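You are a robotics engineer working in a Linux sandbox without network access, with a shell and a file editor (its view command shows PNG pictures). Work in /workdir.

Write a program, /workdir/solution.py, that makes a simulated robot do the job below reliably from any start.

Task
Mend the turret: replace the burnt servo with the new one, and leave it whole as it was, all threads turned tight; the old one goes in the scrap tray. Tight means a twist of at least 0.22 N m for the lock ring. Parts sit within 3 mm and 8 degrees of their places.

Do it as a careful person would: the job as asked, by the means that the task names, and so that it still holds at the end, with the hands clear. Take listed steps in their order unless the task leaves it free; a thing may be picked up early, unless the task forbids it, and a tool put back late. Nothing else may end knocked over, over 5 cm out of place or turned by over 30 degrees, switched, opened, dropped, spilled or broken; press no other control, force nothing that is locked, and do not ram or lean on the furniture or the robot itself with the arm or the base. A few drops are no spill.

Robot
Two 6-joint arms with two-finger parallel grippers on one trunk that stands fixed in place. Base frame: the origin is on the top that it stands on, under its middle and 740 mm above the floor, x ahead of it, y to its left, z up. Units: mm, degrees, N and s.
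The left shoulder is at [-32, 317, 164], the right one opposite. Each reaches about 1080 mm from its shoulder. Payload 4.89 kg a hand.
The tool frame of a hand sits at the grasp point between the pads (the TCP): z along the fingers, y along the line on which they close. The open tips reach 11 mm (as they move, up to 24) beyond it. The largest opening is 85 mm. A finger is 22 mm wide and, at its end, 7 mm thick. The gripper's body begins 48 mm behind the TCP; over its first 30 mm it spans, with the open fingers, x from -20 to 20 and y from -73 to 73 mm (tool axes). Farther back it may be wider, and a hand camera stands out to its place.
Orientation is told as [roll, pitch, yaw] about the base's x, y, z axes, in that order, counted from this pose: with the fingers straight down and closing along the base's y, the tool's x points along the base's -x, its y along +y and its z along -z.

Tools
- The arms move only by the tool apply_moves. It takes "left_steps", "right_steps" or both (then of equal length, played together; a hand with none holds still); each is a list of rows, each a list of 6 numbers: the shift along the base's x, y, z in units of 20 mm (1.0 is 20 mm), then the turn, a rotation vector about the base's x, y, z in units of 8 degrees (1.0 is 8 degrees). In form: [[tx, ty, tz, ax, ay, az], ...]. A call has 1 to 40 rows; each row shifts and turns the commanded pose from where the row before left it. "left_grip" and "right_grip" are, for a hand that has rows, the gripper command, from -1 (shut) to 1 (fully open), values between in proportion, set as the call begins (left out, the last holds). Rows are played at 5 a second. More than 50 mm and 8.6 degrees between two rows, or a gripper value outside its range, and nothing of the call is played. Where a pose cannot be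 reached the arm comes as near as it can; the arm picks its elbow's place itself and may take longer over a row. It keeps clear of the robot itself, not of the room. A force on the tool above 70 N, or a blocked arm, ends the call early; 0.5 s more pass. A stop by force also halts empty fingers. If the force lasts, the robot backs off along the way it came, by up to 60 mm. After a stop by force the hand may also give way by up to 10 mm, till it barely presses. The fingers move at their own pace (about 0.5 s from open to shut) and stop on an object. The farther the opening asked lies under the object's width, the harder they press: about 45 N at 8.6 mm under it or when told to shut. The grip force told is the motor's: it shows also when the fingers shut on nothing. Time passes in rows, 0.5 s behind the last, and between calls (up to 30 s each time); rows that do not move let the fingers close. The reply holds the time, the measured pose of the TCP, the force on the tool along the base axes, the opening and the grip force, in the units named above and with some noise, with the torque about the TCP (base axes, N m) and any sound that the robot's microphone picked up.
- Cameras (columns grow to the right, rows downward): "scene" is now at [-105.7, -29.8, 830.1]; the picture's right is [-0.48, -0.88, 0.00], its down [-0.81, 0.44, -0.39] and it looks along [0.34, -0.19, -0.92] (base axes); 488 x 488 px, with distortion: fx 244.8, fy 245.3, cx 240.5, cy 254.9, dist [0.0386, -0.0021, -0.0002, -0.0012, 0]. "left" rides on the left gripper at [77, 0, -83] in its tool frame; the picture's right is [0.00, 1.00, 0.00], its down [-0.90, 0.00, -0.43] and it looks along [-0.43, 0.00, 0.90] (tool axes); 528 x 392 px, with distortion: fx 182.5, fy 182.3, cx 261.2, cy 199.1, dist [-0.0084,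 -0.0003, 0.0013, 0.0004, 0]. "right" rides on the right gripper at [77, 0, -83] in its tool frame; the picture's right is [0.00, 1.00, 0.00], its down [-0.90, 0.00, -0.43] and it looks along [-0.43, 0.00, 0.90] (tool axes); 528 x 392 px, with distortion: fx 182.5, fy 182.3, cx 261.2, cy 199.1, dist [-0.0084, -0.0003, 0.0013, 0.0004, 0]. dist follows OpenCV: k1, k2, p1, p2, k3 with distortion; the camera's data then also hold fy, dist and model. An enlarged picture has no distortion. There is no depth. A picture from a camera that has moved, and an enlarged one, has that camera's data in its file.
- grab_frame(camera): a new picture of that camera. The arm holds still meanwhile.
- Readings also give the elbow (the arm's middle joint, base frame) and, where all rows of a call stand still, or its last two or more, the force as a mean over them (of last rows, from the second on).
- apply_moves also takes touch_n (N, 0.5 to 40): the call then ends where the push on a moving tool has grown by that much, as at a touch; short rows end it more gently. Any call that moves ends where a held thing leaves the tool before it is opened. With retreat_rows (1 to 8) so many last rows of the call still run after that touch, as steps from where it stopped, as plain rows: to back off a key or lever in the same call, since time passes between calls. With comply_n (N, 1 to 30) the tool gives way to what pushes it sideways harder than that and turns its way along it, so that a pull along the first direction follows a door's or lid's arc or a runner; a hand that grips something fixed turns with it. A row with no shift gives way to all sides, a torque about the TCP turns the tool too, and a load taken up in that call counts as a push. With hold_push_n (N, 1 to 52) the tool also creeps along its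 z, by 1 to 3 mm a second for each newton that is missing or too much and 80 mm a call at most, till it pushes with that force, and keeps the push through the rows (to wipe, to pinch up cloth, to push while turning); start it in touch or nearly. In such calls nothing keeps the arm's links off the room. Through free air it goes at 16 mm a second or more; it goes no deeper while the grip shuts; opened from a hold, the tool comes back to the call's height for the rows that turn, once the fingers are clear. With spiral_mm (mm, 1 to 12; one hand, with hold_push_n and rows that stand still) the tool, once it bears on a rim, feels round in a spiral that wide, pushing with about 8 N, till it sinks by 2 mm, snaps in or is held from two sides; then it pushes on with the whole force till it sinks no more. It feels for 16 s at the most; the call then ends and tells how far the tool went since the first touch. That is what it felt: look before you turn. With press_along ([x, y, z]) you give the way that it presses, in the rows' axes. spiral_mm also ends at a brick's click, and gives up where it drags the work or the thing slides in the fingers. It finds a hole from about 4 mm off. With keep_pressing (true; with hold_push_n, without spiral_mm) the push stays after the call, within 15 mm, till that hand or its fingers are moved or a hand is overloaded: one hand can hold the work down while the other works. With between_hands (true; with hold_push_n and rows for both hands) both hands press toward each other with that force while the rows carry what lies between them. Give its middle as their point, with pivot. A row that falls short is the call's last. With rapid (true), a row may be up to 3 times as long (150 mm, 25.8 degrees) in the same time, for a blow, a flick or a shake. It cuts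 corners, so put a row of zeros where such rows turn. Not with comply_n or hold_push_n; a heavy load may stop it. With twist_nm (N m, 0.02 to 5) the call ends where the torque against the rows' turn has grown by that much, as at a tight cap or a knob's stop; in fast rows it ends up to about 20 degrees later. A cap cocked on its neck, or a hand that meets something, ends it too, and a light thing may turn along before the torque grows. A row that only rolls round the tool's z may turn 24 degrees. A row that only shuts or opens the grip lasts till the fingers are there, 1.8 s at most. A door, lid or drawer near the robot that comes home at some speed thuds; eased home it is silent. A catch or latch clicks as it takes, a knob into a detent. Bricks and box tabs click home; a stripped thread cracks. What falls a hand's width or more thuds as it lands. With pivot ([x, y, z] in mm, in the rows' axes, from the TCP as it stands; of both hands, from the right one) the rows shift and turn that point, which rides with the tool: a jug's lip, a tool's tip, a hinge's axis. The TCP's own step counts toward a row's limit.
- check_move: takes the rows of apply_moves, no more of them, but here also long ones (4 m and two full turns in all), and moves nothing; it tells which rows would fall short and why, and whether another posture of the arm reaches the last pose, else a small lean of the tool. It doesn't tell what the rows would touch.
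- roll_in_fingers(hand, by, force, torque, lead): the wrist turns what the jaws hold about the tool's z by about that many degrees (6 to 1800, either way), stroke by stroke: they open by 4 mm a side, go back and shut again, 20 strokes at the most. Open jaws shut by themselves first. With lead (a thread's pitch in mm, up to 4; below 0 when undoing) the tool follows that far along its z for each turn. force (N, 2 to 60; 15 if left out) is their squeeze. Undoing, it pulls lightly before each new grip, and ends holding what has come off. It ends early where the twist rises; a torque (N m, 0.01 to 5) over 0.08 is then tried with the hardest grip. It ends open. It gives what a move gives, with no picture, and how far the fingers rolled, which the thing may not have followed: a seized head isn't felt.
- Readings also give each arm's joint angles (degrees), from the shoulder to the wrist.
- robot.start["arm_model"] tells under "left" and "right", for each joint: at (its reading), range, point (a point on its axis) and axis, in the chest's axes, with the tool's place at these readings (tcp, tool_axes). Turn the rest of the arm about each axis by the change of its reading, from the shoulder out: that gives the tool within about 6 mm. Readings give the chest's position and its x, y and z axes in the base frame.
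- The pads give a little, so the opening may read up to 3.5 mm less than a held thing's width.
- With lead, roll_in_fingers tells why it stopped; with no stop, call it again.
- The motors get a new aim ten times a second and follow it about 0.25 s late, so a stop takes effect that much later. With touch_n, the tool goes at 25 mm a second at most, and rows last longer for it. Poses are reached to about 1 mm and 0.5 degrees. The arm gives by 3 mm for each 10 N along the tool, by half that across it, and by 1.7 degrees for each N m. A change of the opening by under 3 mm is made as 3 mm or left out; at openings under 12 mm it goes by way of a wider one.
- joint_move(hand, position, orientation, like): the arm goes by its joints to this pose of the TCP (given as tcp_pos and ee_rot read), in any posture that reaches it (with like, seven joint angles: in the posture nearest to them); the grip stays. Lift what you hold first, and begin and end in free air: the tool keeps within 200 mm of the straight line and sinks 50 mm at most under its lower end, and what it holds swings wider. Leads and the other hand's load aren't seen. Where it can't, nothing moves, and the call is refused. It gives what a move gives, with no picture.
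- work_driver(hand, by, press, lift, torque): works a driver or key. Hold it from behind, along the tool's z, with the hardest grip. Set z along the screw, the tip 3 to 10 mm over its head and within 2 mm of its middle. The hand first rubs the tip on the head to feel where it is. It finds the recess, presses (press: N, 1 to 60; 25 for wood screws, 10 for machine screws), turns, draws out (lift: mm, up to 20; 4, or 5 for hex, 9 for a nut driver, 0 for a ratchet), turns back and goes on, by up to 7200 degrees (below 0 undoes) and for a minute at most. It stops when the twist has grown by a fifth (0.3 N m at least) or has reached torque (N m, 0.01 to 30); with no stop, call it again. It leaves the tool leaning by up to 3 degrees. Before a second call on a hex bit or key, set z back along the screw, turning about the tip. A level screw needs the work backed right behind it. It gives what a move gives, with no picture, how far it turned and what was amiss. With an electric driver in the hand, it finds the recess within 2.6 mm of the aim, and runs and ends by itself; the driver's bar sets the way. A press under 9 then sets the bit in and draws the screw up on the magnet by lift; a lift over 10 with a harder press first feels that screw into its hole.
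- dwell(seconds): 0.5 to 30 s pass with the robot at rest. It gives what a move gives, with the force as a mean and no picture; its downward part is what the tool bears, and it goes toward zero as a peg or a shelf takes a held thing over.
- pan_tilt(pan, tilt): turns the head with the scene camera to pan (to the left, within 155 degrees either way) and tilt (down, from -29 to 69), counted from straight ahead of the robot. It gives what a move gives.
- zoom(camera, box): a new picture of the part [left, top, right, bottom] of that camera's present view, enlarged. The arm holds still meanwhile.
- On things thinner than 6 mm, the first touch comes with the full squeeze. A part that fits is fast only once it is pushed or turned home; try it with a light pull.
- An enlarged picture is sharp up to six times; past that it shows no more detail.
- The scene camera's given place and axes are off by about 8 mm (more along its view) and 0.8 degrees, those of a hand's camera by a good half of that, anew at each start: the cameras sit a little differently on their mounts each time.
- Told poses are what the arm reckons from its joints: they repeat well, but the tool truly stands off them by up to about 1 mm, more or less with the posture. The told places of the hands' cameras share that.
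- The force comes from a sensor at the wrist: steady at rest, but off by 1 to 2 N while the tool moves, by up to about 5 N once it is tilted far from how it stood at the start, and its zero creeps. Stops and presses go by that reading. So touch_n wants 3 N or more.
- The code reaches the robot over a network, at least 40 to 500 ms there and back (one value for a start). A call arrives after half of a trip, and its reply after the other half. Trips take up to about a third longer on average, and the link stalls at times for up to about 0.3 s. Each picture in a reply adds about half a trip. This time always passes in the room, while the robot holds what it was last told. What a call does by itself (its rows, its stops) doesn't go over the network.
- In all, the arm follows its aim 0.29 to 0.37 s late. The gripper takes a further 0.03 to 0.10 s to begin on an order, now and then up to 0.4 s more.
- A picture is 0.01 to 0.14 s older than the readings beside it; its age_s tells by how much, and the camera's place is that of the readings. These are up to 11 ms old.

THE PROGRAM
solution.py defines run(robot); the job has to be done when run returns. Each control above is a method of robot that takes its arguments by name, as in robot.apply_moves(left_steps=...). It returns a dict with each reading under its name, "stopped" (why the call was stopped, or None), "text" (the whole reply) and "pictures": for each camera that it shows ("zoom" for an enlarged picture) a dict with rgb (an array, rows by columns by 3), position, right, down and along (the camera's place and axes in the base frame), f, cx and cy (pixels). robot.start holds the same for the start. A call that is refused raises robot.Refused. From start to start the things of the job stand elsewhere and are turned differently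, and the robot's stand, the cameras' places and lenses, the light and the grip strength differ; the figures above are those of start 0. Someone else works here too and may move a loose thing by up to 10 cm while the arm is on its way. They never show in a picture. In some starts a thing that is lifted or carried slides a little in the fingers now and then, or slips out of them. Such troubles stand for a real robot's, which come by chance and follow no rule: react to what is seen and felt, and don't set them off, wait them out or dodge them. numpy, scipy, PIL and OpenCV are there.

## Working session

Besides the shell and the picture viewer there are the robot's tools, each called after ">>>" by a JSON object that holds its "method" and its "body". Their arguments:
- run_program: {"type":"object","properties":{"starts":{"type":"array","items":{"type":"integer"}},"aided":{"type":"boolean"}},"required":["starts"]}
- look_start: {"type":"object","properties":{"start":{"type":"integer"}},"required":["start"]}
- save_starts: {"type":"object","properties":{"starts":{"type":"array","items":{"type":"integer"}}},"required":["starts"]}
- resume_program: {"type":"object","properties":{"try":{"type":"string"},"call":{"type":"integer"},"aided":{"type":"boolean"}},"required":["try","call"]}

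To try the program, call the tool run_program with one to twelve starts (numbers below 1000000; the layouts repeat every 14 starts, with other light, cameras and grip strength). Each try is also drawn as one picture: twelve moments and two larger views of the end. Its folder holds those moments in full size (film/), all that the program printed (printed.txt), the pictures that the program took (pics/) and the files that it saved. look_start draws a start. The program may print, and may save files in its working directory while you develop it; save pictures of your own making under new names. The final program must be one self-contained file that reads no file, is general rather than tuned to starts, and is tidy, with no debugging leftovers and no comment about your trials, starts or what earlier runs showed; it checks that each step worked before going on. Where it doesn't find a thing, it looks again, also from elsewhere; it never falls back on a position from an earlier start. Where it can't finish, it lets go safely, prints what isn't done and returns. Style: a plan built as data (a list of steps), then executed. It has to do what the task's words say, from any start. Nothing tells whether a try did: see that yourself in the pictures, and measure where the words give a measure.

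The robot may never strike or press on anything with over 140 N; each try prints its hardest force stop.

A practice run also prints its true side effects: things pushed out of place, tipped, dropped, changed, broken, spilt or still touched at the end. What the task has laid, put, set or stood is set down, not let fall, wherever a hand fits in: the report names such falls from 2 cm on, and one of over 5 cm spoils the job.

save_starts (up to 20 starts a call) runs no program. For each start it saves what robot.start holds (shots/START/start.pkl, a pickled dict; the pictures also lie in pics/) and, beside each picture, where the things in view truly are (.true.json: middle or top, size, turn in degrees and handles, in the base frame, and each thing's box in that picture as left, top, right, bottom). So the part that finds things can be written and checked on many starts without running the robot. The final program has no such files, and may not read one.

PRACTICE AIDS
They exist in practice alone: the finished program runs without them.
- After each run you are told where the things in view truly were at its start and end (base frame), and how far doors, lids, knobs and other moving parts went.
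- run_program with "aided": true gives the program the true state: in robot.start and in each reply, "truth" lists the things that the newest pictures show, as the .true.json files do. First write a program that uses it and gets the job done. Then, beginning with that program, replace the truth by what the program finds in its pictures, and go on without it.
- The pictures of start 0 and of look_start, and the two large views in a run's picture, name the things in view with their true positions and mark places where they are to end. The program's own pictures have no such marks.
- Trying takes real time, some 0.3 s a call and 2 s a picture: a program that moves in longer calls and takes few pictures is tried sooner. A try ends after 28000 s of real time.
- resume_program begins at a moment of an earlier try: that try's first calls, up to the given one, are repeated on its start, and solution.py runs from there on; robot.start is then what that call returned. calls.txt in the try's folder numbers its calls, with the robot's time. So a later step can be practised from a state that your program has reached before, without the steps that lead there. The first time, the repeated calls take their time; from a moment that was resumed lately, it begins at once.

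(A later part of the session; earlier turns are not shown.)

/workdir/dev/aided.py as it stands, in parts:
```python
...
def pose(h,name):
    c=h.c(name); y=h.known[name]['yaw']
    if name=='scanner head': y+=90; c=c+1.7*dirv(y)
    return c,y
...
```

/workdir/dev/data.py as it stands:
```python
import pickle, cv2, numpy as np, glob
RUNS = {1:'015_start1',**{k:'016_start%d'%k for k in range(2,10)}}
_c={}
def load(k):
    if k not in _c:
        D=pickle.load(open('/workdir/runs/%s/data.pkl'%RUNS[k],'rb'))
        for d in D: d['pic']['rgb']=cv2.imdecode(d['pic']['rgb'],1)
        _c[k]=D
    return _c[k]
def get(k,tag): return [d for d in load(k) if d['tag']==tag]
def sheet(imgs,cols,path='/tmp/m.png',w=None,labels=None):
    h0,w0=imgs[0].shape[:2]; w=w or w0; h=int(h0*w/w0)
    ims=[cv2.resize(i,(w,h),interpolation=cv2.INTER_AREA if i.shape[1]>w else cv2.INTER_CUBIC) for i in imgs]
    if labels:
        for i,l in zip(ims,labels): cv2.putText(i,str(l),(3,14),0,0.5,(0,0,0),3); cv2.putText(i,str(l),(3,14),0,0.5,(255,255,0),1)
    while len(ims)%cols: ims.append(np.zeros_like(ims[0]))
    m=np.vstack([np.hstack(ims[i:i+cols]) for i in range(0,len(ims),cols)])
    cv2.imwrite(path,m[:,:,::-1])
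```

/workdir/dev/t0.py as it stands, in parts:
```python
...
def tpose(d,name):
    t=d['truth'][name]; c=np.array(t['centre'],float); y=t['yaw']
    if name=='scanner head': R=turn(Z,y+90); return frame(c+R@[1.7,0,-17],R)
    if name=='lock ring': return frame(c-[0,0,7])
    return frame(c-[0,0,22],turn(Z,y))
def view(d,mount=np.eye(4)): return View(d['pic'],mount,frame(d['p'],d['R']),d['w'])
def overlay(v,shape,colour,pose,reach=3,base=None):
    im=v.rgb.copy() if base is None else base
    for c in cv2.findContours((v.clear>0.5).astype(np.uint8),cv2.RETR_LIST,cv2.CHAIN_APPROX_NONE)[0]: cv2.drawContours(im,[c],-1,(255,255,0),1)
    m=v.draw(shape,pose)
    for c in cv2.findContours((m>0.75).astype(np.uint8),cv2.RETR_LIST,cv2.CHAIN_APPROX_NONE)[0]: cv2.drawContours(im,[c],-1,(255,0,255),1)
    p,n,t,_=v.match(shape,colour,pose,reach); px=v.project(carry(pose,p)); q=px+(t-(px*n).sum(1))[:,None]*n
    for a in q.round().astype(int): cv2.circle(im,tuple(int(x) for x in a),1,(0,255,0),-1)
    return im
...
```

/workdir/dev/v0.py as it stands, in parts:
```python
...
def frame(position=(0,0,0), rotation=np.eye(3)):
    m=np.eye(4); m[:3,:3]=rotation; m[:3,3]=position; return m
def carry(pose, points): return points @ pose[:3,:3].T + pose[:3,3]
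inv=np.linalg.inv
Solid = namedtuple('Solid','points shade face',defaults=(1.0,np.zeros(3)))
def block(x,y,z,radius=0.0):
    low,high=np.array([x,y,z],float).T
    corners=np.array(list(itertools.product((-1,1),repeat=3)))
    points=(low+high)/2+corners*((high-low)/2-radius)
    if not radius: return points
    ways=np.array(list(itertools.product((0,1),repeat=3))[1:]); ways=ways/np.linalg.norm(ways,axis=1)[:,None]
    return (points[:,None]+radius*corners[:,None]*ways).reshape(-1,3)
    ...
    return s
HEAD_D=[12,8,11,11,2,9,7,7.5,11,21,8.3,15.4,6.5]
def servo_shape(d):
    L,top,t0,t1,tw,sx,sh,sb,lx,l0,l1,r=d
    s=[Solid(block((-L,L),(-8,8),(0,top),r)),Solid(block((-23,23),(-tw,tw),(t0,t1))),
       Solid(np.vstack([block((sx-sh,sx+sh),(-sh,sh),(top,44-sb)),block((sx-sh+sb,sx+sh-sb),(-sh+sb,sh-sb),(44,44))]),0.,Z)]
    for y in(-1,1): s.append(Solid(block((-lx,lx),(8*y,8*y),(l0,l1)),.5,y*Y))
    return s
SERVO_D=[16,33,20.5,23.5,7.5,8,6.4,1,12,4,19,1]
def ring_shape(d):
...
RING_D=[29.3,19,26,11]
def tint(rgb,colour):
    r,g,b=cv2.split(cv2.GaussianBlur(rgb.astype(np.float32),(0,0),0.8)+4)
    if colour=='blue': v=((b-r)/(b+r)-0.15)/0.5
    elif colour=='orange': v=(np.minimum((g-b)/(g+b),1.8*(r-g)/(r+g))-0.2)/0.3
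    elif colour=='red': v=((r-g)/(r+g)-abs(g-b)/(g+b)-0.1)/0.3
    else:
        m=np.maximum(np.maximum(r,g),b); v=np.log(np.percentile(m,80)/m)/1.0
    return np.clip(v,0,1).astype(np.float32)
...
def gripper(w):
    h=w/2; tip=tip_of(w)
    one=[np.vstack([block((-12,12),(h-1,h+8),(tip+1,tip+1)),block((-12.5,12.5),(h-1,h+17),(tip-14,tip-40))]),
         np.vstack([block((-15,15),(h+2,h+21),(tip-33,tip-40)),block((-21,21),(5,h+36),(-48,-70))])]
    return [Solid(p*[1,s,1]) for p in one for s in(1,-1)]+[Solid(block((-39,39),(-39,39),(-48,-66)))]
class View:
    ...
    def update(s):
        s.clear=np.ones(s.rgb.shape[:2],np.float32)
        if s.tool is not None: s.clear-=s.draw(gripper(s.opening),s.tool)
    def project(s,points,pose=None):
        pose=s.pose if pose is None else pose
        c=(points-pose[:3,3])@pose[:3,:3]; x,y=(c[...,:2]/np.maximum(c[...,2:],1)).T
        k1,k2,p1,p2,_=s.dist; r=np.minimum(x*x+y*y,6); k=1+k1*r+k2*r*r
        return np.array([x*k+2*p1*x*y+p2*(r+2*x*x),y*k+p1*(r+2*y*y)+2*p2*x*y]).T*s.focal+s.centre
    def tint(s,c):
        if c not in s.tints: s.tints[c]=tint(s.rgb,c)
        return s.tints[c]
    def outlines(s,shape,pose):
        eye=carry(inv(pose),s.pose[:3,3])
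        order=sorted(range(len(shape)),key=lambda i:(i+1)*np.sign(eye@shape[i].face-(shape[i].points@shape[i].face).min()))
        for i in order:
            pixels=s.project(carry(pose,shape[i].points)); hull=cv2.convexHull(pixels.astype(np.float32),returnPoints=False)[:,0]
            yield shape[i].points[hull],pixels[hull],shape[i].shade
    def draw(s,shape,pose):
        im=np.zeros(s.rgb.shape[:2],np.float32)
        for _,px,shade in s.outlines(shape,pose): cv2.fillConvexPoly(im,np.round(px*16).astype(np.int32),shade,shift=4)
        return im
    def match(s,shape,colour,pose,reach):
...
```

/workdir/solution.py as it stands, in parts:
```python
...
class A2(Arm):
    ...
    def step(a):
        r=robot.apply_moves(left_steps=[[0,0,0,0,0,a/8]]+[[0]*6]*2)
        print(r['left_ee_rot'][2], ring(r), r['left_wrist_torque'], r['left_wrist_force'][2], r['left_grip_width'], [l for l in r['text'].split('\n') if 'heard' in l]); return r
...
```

View /tmp/m.png

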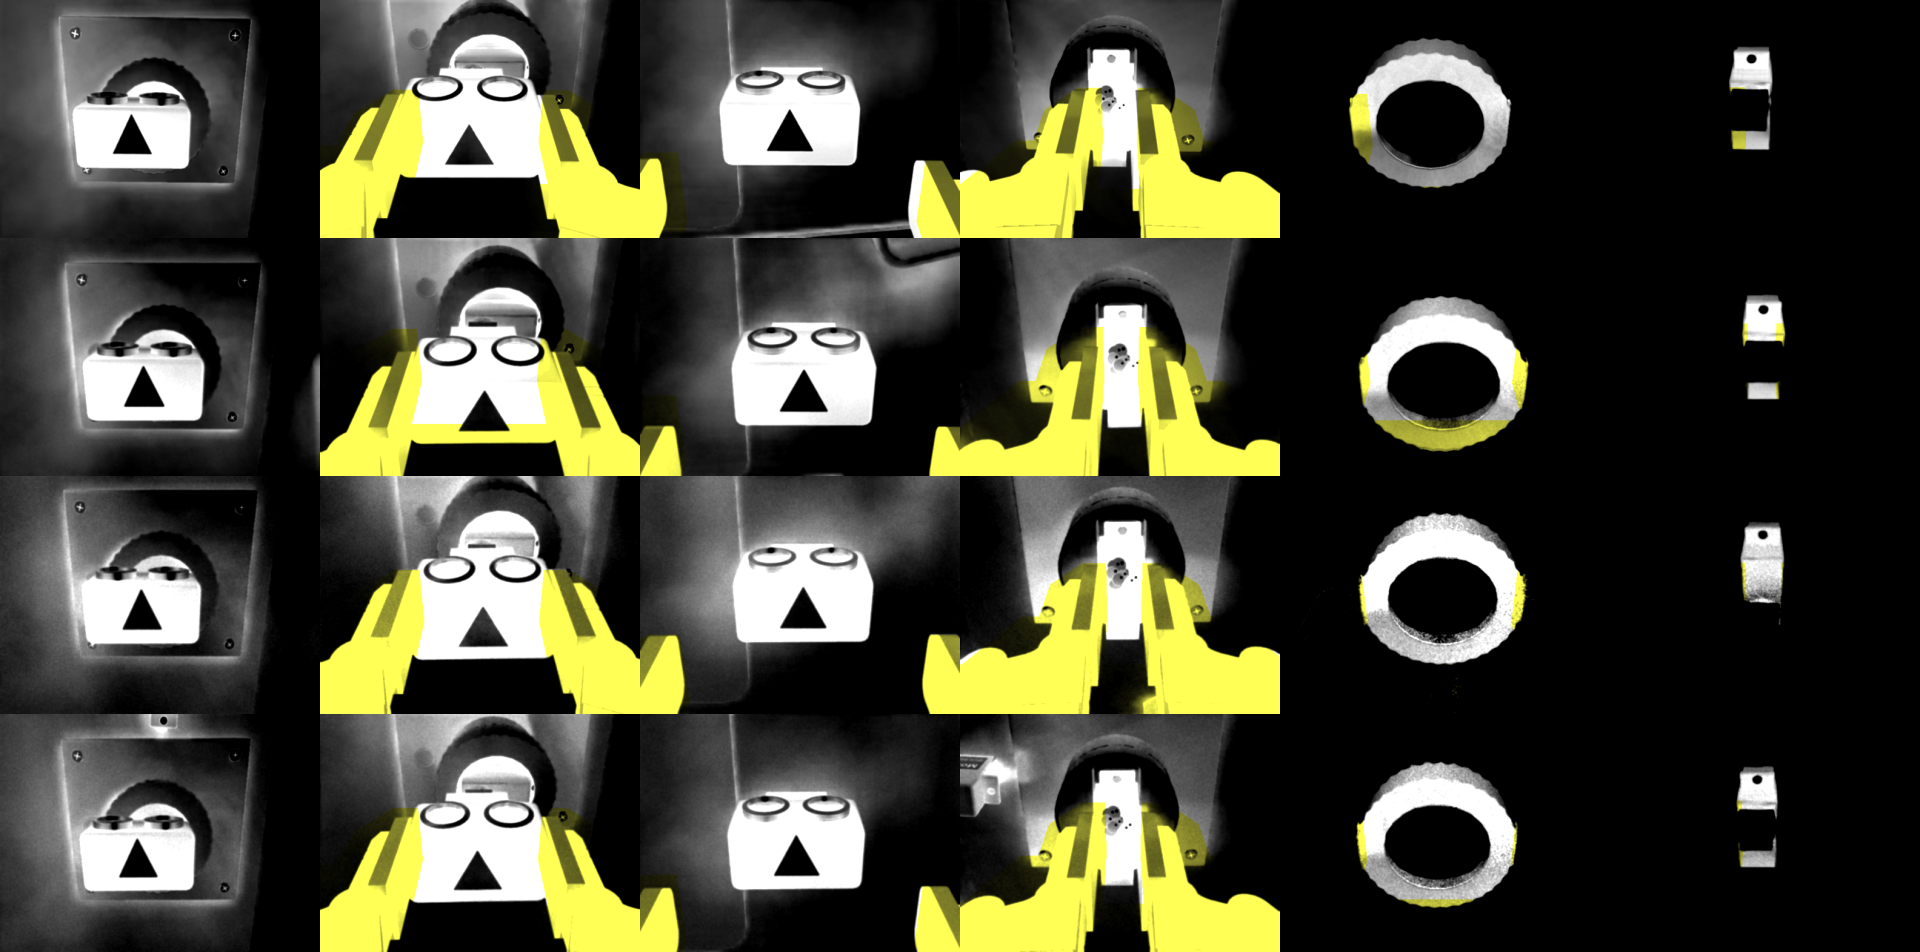

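```bash
cd /workdir; python3 - <<'E'
s=open('dev/v0.py').read()
s=s.replace("return points @ pose[:3,:3].T + pose[:3,3]","return points[...,:3] @ pose[:3,:3].T + pose[:3,3]")
s=s.replace("(shape[i].points@shape[i].face)","(shape[i].points[:,:3]@shape[i].face)")
s=s.replace("block((-39,39),(-39,39),(-48,-66))","block((-21,21),(-40,40),(-48,-78))")
s=s.replace("np.percentile(m,80)/m)/1.0","np.percentile(m,80)/m)/1.5")
s+='''
def nudge(pose,step,pivot=None):
    pivot=pose[:3,3] if pivot is None else pivot
    R=Rotation.from_rotvec(step[3:],degrees=True).as_matrix()
    return frame(pivot+step[:3]+R@(pose[:3,3]-pivot),R@pose[:3,:3])
def refine(views,shape,colour,pose,ways,reaches=(10,6,3,2)):
    ways=np.array(ways,float); pivot=carry(pose,np.vstack([s.points[:,:3] for s in shape]).mean(0)); start=pose; x=np.zeros(len(ways))
    for reach in reaches:
        ms=[v.match(shape,colour,pose,reach) for v in views]
        def err(x):
            P=nudge(start,x@ways,pivot)
            return np.concatenate([(v.project(carry(P,p))*n).sum(1)-t for v,(p,n,t,_) in zip(views,ms)]+[x*0.1])
        r=least_squares(err,x,loss='cauchy',f_scale=reach/3,max_nfev=12); x=r.x; pose=nudge(start,x@ways,pivot)
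    return pose,(abs(r.fun[:-len(x)])<1.5).sum()/max(1,sum(m[3] for m in ms))
def shift_search(v,shape,colour,pose,rng=45):
    m=v.draw(shape,pose); x,y,w,h=cv2.boundingRect((m>0).astype(np.uint8)); pad=rng+14
    T=np.pad(m,pad)[y+pad-12:y+pad+h+12,x+pad-12:x+pad+w+12]; I=np.pad(v.tint(colour)*v.clear,pad)[y+pad-12-rng:y+pad+h+12+rng,x+pad-12-rng:x+pad+w+12+rng]
    _,sc,_,(i,j)=cv2.minMaxLoc(cv2.matchTemplate(I,T,cv2.TM_CCOEFF_NORMED))
    c=carry(pose,np.vstack([s.points[:,:3] for s in shape]).mean(0)); q=(v.project(c)+[i-rng,j-rng]-v.centre)/v.focal
    d=v.pose[:3,:3]@[*q,1]; new=v.pose[:3,3]+d*(c[2]-v.pose[2,3])/d[2]
    return frame(new-c)@pose,sc
'''
open('dev/v0.py','w').write(s)
E
cat > dev/bundle.py <<'E'
import sys; sys.path.insert(0,'dev')
from t0 import *
import scipy.sparse as sp
np.set_printoptions(precision=2,suppress=True,linewidth=160)
PARTS={'scanner head':(head_shape,HEAD_D,'dark'),'lock ring':(ring_shape,RING_D,'orange'),'new servo':(servo_shape,SERVO_D,'blue')}
dims={k:np.array(v[1],float) for k,v in PARTS.items()}
def dshape(name):
    f=PARTS[name][0]; d=dims[name]; s=f(d); ds=[f(d+0.01*e) for e in np.eye(len(d))]
    return [x._replace(points=np.hstack([x.points]+[(q[i].points-x.points)/0.01 for q in ds])) for i,x in enumerate(s)]
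I6=np.eye(6)
obs=[]; poses={}; mounts={}
for k in range(1,10):
    D=load(k); mounts[k]=np.eye(4); first=True
    for i,d in enumerate(D):
        t=d['tag']; L=[]
        if t=='cal' or (t in('near scanner head','open scanner head') and i<12): L=[('scanner head','T'),('lock ring','T')]
        elif t=='ring on': L=[('lock ring','T')]
        elif t in('near new servo','open new servo'): L=[('new servo','mat')]
        elif t=='new in': L=[('new servo','in')]
        elif t in('near lock ring','open lock ring','put lock ring'): L=[('lock ring',str(d['truth']['lock ring']['centre']))]
        elif t in('near scanner head','open scanner head','put scanner head'): L=[('scanner head',str(d['truth']['scanner head']['centre']))]
        for name,key in L:
            key=(k,name,key); v=view(d); P=tpose(d,name)
            if key[2]=='T':
                T=np.array(d['truth']['lock ring']['centre'])*[1,1,0]
                P=frame(T+[0,0,35.4]) if name=='lock ring' else frame(T+[0,-8,58])
            if key[2]=='in': P[2,3]=22.5
            if d['truth'][name]['tilt']>0: continue
            poses.setdefault(key,P)
            sh=PARTS[name][0](dims[name]); Q,sc=shift_search(v,sh,PARTS[name][2],P); Q,q=refine([v],sh,PARTS[name][2],Q,I6[[0,1,2,5]])
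            obs.append(dict(k=k,key=key,v=v,own=Q,tag=t,name=name,q=q,sc=sc))
print(len(obs),np.percentile([o['q'] for o in obs],[0,10,50]),np.percentile([o['sc'] for o in obs],[0,10,50]))
idx={};n=0
for k in mounts: idx[k]=n;n+=6
for k in poses: idx[k]=n;n+=4
for k in dims: idx[k]=n;n+=len(dims[k])
for it in range(7):
    sh={k:dshape(k) for k in dims}; H=np.eye(n)*0.02; g=np.zeros(n); tot=[]
    for key in poses:
        if not(key[2]=='T' and key[1]=='lock ring') and key[2]!='in' and key[2]!='T': H[idx[key]+2,idx[key]+2]+=1e4
        if key[2]=='T' and key[1]=='scanner head': H[idx[key]+2,idx[key]+2]+=1e4
        if key[1]=='lock ring': H[idx[key]+3,idx[key]+3]+=1e4
    for o in obs:
        v=o['v']; P=poses[o['key']]; name=o['name']; col=PARTS[name][2]
        p,nr,t,seen=v.match(sh[name],col,o['own'] if it==0 else P,[3,6,5,4,3,3,2][it])
        f=lambda M,P,p: (v.project(carry(P,p),v.told@M)*nr).sum(1)-t
        M=mounts[o['k']]; r=f(M,P,p); J=[(f(M@nudge(np.eye(4),e*.01),P,p)-r)/.01 for e in I6]+[(f(M,nudge(P,e*.01),p)-r)/.01 for e in I6[[0,1,2,5]]]
        J+=[(f(M,P,p[:,:3]+.01*p[:,3+3*j:6+3*j])-r)/.01 for j in range(len(dims[name]))]
        J=np.array(J).T; w=np.ones(len(r)) if it==0 else 1/(1+(r/1.2)**2)
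        ii=np.r_[idx[o['k']]+np.arange(6),idx[o['key']]+np.arange(4),idx[name]+np.arange(len(dims[name]))]
        H[np.ix_(ii,ii)]+=J.T@(J*w[:,None]); g[ii]+=J.T@(w*r); tot.append(r); o['r']=r; o['seen']=seen
    for k in dims:
        ii=idx[k]+np.arange(len(dims[k])); H[ii,ii]+=1e6 if it==0 else 30
    x=-np.linalg.solve(H,g)
    for k in mounts: mounts[k]=mounts[k]@nudge(np.eye(4),x[idx[k]:idx[k]+6])
    for k in poses: poses[k]=nudge(poses[k],x[idx[k]:idx[k]+4]@I6[[0,1,2,5]])
    for k in dims: dims[k]+=x[idx[k]:idx[k]+len(dims[k])]
    for o in obs: o['v'].pose=o['v'].told@mounts[o['k']]; o['v'].update()
    print(it,np.median(abs(np.concatenate(tot))))
for k in dims: print(k,dims[k])
for k in mounts: print(k,mounts[k][:3,3],Rotation.from_matrix(mounts[k][:3,:3]).as_rotvec(degrees=True))
for k in poses:
    if k[2] in('T','in'): print(k,poses[k][:3,3],round(np.degrees(np.arctan2(poses[k][1,0],poses[k][0,0])),2))
pickle.dump((dims,mounts,poses),open('dev/bundle.pkl','wb'))
ims=[overlay(o['v'],PARTS[o['name']][0](dims[o['name']]),PARTS[o['name']][2],poses[o['key']]) for o in obs if o['k']==7]
sheet(ims,5,w=400,labels=['%s %.2f'%(o['tag'],(abs(o['r'])<1.5).sum()/o['seen']) for o in obs if o['k']==7])
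E
time python3 dev/bundle.py
```

```text
161 [0.25 0.42 0.54] [0.44 0.58 0.74]
0 8.602277978500524
1 1.4999999999350422
2 0.7524151205830947
3 0.6087910606611402
4 0.5582158490943812
5 0.5415462031747325
6 0.5139044239002715
scanner head [12.77  5.84 12.81 12.32  2.62 10.89  5.91  8.4  11.05 20.42  8.44 16.22  6.8 ]
lock ring [28.84 19.33 26.12 12.05]
new servo [17.16 33.86 20.75 20.93  6.81  7.69  6.33  2.49 11.84  4.12 19.13  4.5 ]
1 [ 3.36  3.04 -0.42] [ 0.52  0.24 -0.33]
2 [-0.54 -3.62  3.5 ] [ 0.59 -0.05  0.14]
3 [ 1.01 -5.87  0.44] [-0.07 -0.04 -0.21]
4 [ 5.01  3.33 -7.34] [-0.36 -0.66 -0.45]
5 [-2.03  0.34 -2.97] [ 0.41 -0.04  0.06]
6 [ 3.29  3.94 -4.15] [ 0.71 -0.12  0.05]
7 [-0.38  2.12  0.26] [-0.03  0.02  0.31]
8 [ 1.67 -1.11 -3.76] [0.19 0.12 0.37]
9 [ 1.28 -1.73  6.94] [-0.15 -0.44 -0.08]
(1, 'scanner head', 'T') [ 286.05 -313.16   57.98] -0.11
(1, 'lock ring', 'T') [ 285.87 -305.23   35.12] -0.0
(1, 'new servo', 'in') [ 285.87 -305.22   22.55] -89.84
(2, 'scanner head', 'T') [ 234.82 -312.12   57.97] -0.21
(2, 'lock ring', 'T') [ 234.77 -304.27   35.18] -0.0
(2, 'new servo', 'in') [ 234.8  -304.3    22.36] -91.01
(3, 'scanner head', 'T') [ 235.96 -314.21   58.  ] 0.23
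(3, 'lock ring', 'T') [ 235.52 -306.22   35.41] 0.0
(3, 'new servo', 'in') [ 235.53 -305.83   22.15] -89.23
(4, 'scanner head', 'T') [ 236.24 -313.51   58.  ] 0.03
(4, 'lock ring', 'T') [ 236.18 -305.74   35.16] -0.0
(5, 'scanner head', 'T') [ 234.26 -312.29   57.98] -0.06
(5, 'lock ring', 'T') [ 233.97 -304.16   34.99] 0.0
(5, 'new servo', 'in') [ 233.85 -306.8    20.35] -90.1
(6, 'scanner head', 'T') [ 235.78 -313.24   57.98] -0.08
(6, 'lock ring', 'T') [ 235.66 -305.2    35.1 ] -0.0
(6, 'new servo', 'in') [ 235.54 -304.85   24.66] -89.86
(7, 'scanner head', 'T') [ 234.41 -313.22   57.98] 0.02
(7, 'lock ring', 'T') [ 234.09 -305.3    35.04] 0.0
(7, 'new servo', 'in') [ 233.59 -305.06   24.47] -90.28
(8, 'scanner head', 'T') [ 234.71 -312.12   57.97] 0.03
(8, 'lock ring', 'T') [ 234.45 -304.18   35.01] -0.01
(8, 'new servo', 'in') [ 234.77 -304.55   22.74] -89.72
(9, 'scanner head', 'T') [ 234.74 -313.93   58.  ] -0.1
(9, 'lock ring', 'T') [ 234.61 -306.22   35.14] -0.0
real	0m27.418s
user	0m26.326s
sys	0m1.169s
```

View /tmp/m.png

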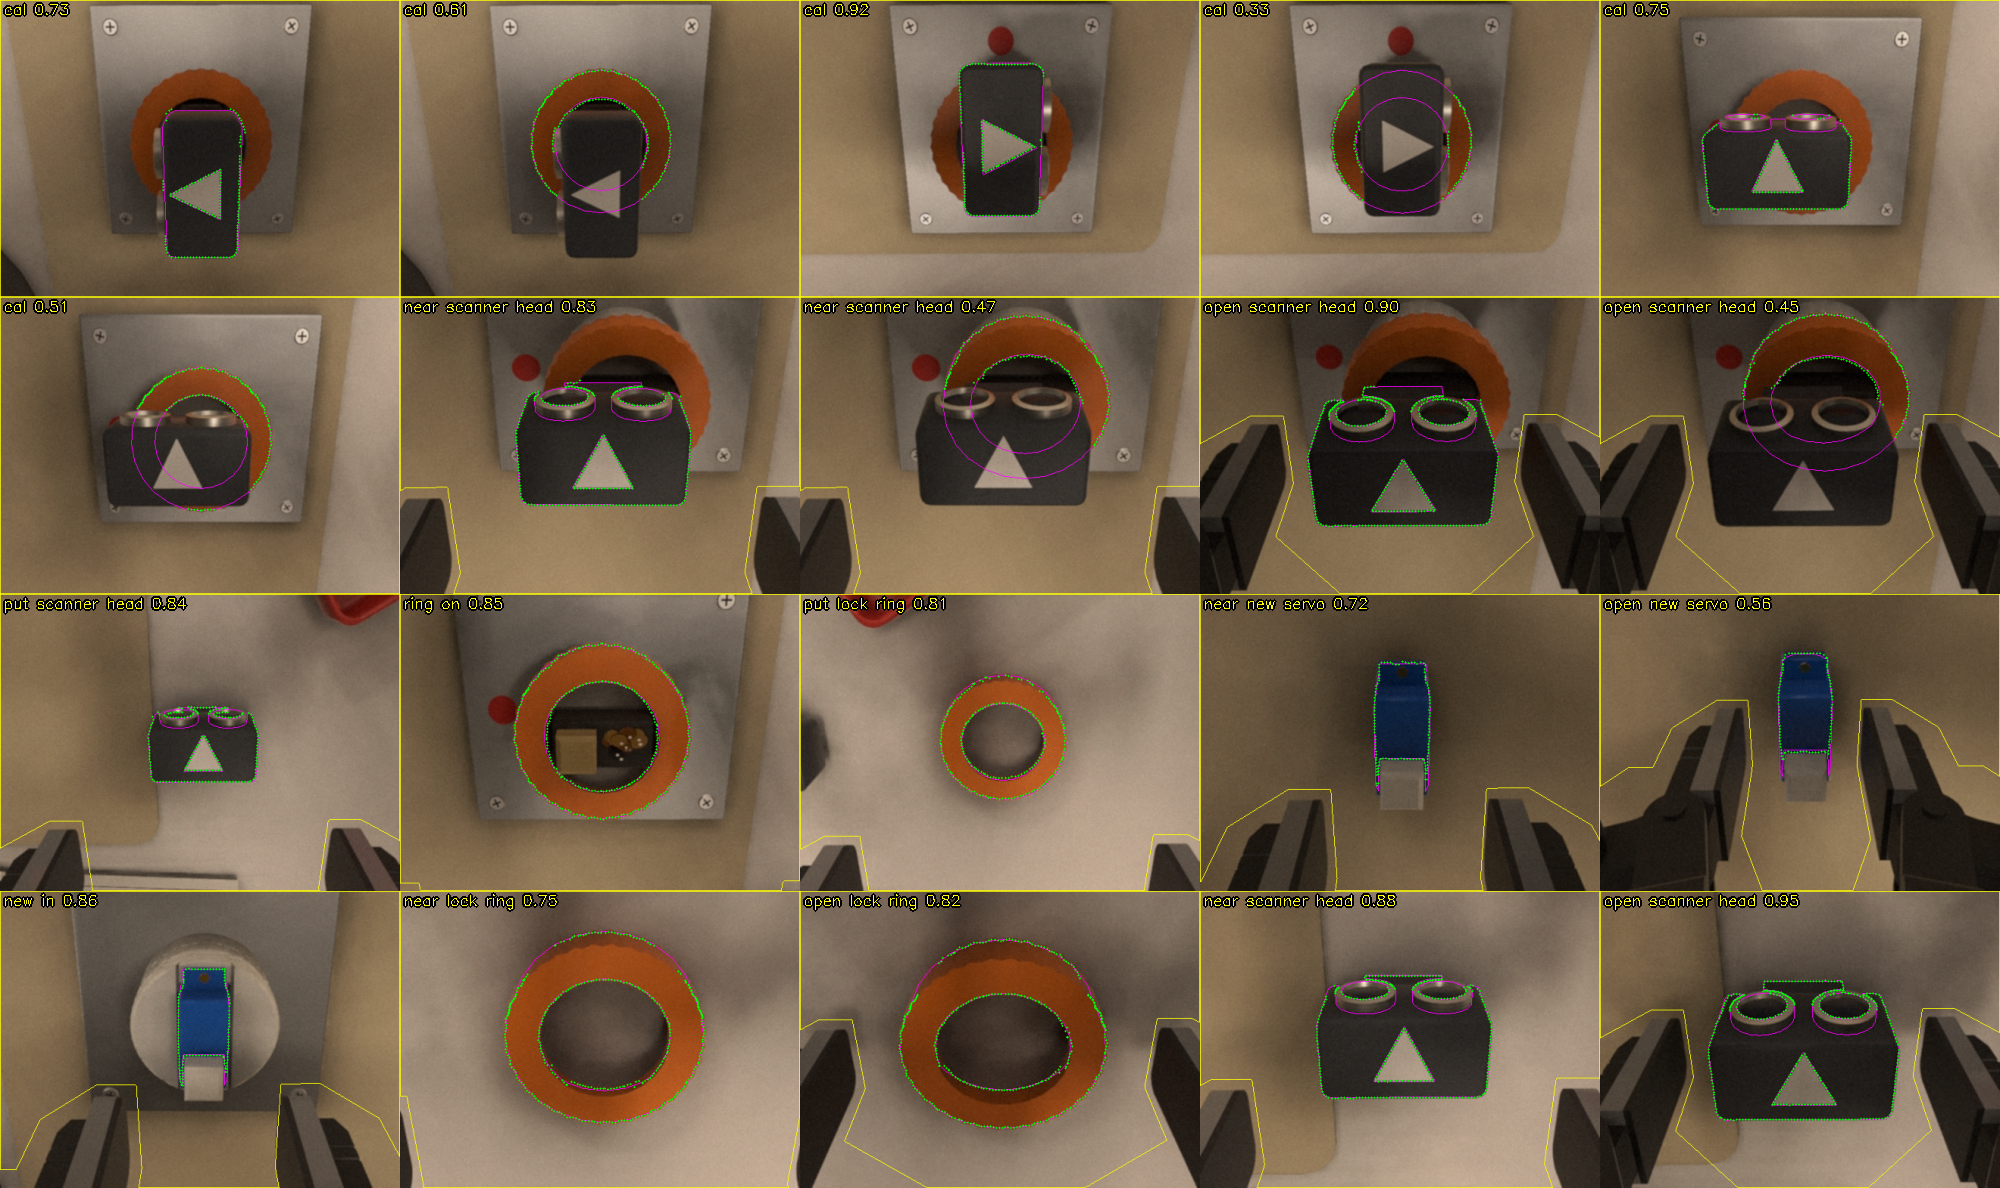

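```bash
cd /workdir; cat > /tmp/a.py <<'E'
import sys; sys.path.insert(0,'dev')
from t0 import *
a=cv2.imread('runs/004_start0/pics/028_zoom.png')[80:320,170:410,::-1]
b=cv2.imread('runs/004_start0/pics/021_zoom.png')[80:320,170:410,::-1]
c=get(3,'near new servo')[0]['pic']['rgb'][90:330,150:390]
d=get(1,'new in')[0]['pic']['rgb'][90:330,150:390]
e=get(5,'new in')[0]['pic']['rgb'][90:330,150:390]
f=get(7,'near lock ring')[-1]['pic']['rgb'][30:350,100:420]
sheet([np.clip(x*1.3,0,255).astype(np.uint8) for x in(a,b,c,d,e,f)],3,w=600)
for k in (1,2,5,7):
    im=get(k,'near lock ring')[-1]['pic']['rgb']; print(k,[tuple(cv2.blur(im,(5,5))[y,265].tolist()) for y in range(35,125,10)])
E
python3 /tmp/a.py
```

```text
1 [(182, 168, 159), (173, 158, 149), (164, 149, 140), (173, 103, 66), (182, 105, 62), (219, 118, 50), (218, 117, 47), (218, 117, 47), (217, 117, 47)]
2 [(83, 78, 72), (85, 79, 73), (90, 82, 77), (90, 82, 77), (88, 80, 74), (82, 72, 65), (76, 45, 28), (86, 49, 27), (147, 77, 29)]
5 [(112, 109, 106), (112, 108, 106), (109, 103, 101), (102, 95, 93), (118, 71, 42), (124, 72, 40), (138, 76, 30), (137, 75, 29), (137, 76, 28)]
7 [(113, 91, 77), (108, 87, 72), (101, 60, 38), (108, 56, 29), (152, 73, 26), (159, 74, 26), (159, 75, 24), (159, 76, 25), (154, 75, 28)]
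```

View /tmp/m.png

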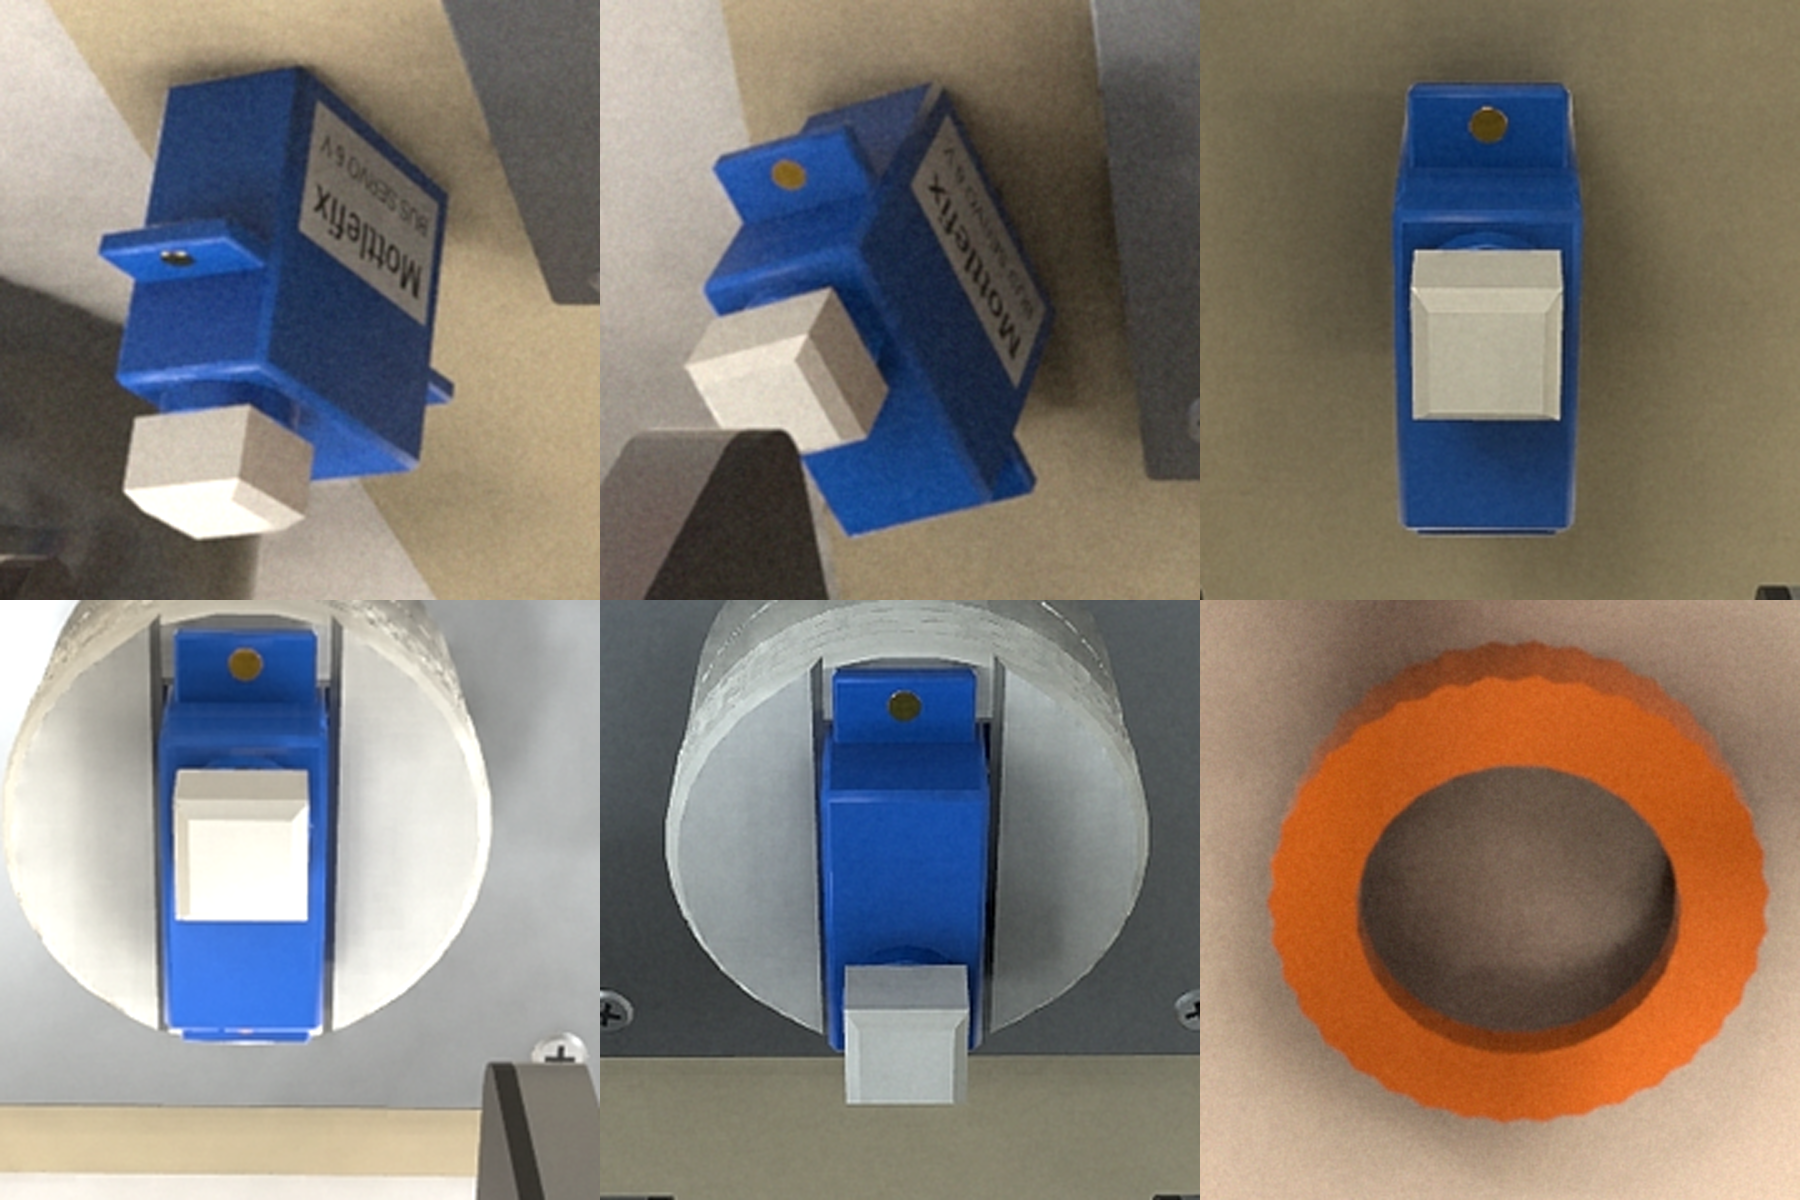

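```bash
cd /workdir; python3 - <<'E'
s=open('dev/v0.py').read()
s=s.replace("L,top,t0,t1,tw,sx,sh,sb,lx,l0,l1,r=d","L,top,t0,t1,tw,sx,sh,sb,lx,l0,l1,nk=d; r=1")
s=s.replace("Solid(np.vstack([block((sx-sh,sx+sh),(-sh,sh),(top,44-sb))","Solid(block((sx-6,sx+6),(-6,6),(top-3,nk+3),3)),Solid(np.vstack([block((sx-sh,sx+sh),(-sh,sh),(nk,44-sb))")
s=s.replace("SERVO_D=[16,33,20.5,23.5,7.5,8,6.4,1,12,4,19,1]","SERVO_D=[17,32,21,23.5,7,8,6.2,1.5,14,2.5,17,36]")
s=s.replace("HEAD_D=[12,8,11,11,2,9,7,7.5,11,21,8.3,15.4,6.5]","HEAD_D=[12.8,6,12.5,12.3,2.6,10.9,5.9,8.4,11,20.4,8.4,16.2,6.8]")
s=s.replace("v=(np.minimum((g-b)/(g+b),1.8*(r-g)/(r+g))-0.2)/0.3","v=np.minimum((g-b)/(g+b),(r-g)/(r+g))/0.3")
s=s.replace("v=((b-r)/(b+r)-0.15)/0.5","v=(b-r)/(b+r)/0.6")
open('dev/v0.py','w').write(s)
s=open('dev/data.py').read()
s=s.replace("def load(k):\n","""def load0():
    import json
    D=[]
    T={'scanner head':dict(centre=[233,-313,75],yaw=-90,tilt=0),'lock ring':dict(centre=[235,-305,42],yaw=-90,tilt=0)}
    tr=json.load(open('/workdir/shots/0/pics/000_scene.true.json'))['things']; T={t['name']:t for t in tr}
    for n,tag in((11,'cal'),(16,'cal'),(19,'cal'),(26,'cal'),(19,'near new servo'),(21,'near new servo'),(26,'near new servo'),(28,'near new servo')):
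        f='/workdir/runs/004_start0/pics/%03d_zoom'%n; j=json.load(open(f+'.json'))
        pic={k:np.array(v) if isinstance(v,list) else v for k,v in j.items()}; pic['rgb']=cv2.imread(f+'.png')[:,:,::-1].copy()
        C=np.column_stack([pic[k] for k in('right','down','along')]); R=C@np.array([[0,1,0],[-.902,0,-.431],[-.431,0,.902]])
        D.append(dict(tag=tag,pic=pic,p=pic['position']-R@[77,0,-83],R=R,w=85,truth=T))
    return D
def load(k):
    if k==0 and 0 not in _c: _c[0]=load0()
""")
open('dev/data.py','w').write(s)
s=open('dev/bundle.py').read()
s=s.replace("range(1,10)","range(0,10)").replace("if o['k']==7]","if o['k']==0 or (o['name']=='new servo' and o['k'] in(3,5,6,8))]").replace("1e6 if it==0 else 30","1e6 if it<2 else 30").replace("range(7):","range(8):").replace("[3,6,5,4,3,3,2]","[3,6,5,4,3,3,2,2]")
open('dev/bundle.py','w').write(s)
E
head -c 600 runs/004_start0/pics/028_zoom.json; time python3 dev/bundle.py | grep -v "'T'"
```

```text
{"position": [236.0, -89.2, 123.9], "right": [1.0, 0.0038, 0.0003], "down": [0.0015, -0.4932, 0.8699], "along": [0.0035, -0.8699, -0.4932], "f": 1000.3, "cx": 550.8, "cy": 78.9, "age_s": 0.045}173 [0.37 0.53 0.76] [0.47 0.6  0.8 ]
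0 8.635986551784498
1 0.6863597109487856
2 0.5956054143481992
3 0.5298562748075213
4 0.5074609890212685
5 0.49999999989165644
6 0.4933787923843056
7 0.49225574868052036
scanner head [12.77  5.94 12.82 12.33  2.57 10.88  5.93  8.4  11.05 20.54  8.42 16.28  6.8 ]
lock ring [29.22 18.91 26.01  9.8 ]
new servo [15.87 31.41 20.16 21.12  6.92  8.01  6.27  2.13 13.23  2.64 17.14 34.62]
0 [-2.37 -5.08  5.59] [-0.45 -0.57  0.34]
1 [ 3.36  3.14 -0.55] [ 0.54  0.24 -0.31]
2 [-0.54 -3.46  3.43] [ 0.64 -0.05  0.13]
3 [ 0.95 -5.81  0.33] [-0.08 -0.03 -0.23]
4 [ 5.01  3.32 -7.39] [-0.37 -0.65 -0.45]
5 [-1.98  0.27 -3.1 ] [ 0.38 -0.06  0.09]
6 [ 3.26  3.99 -4.26] [ 0.72 -0.1   0.04]
7 [-0.43  2.17  0.16] [-0.02  0.04  0.3 ]
8 [ 1.59 -0.95 -3.82] [0.23 0.15 0.34]
9 [ 1.3  -1.72  6.87] [-0.14 -0.45 -0.05]
(1, 'new servo', 'in') [ 285.9  -304.95   22.05] -89.95
(2, 'new servo', 'in') [ 234.82 -304.26   22.48] -90.94
(3, 'new servo', 'in') [ 235.61 -305.77   22.28] -89.51
(5, 'new servo', 'in') [ 233.87 -303.     29.46] -89.37
(6, 'new servo', 'in') [ 235.52 -305.29   22.93] -90.28
(7, 'new servo', 'in') [ 233.65 -305.38   23.12] -90.3
(8, 'new servo', 'in') [ 234.83 -304.43   22.66] -89.8
real	0m36.589s
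user	0m34.615s
sys	0m1.107s
```

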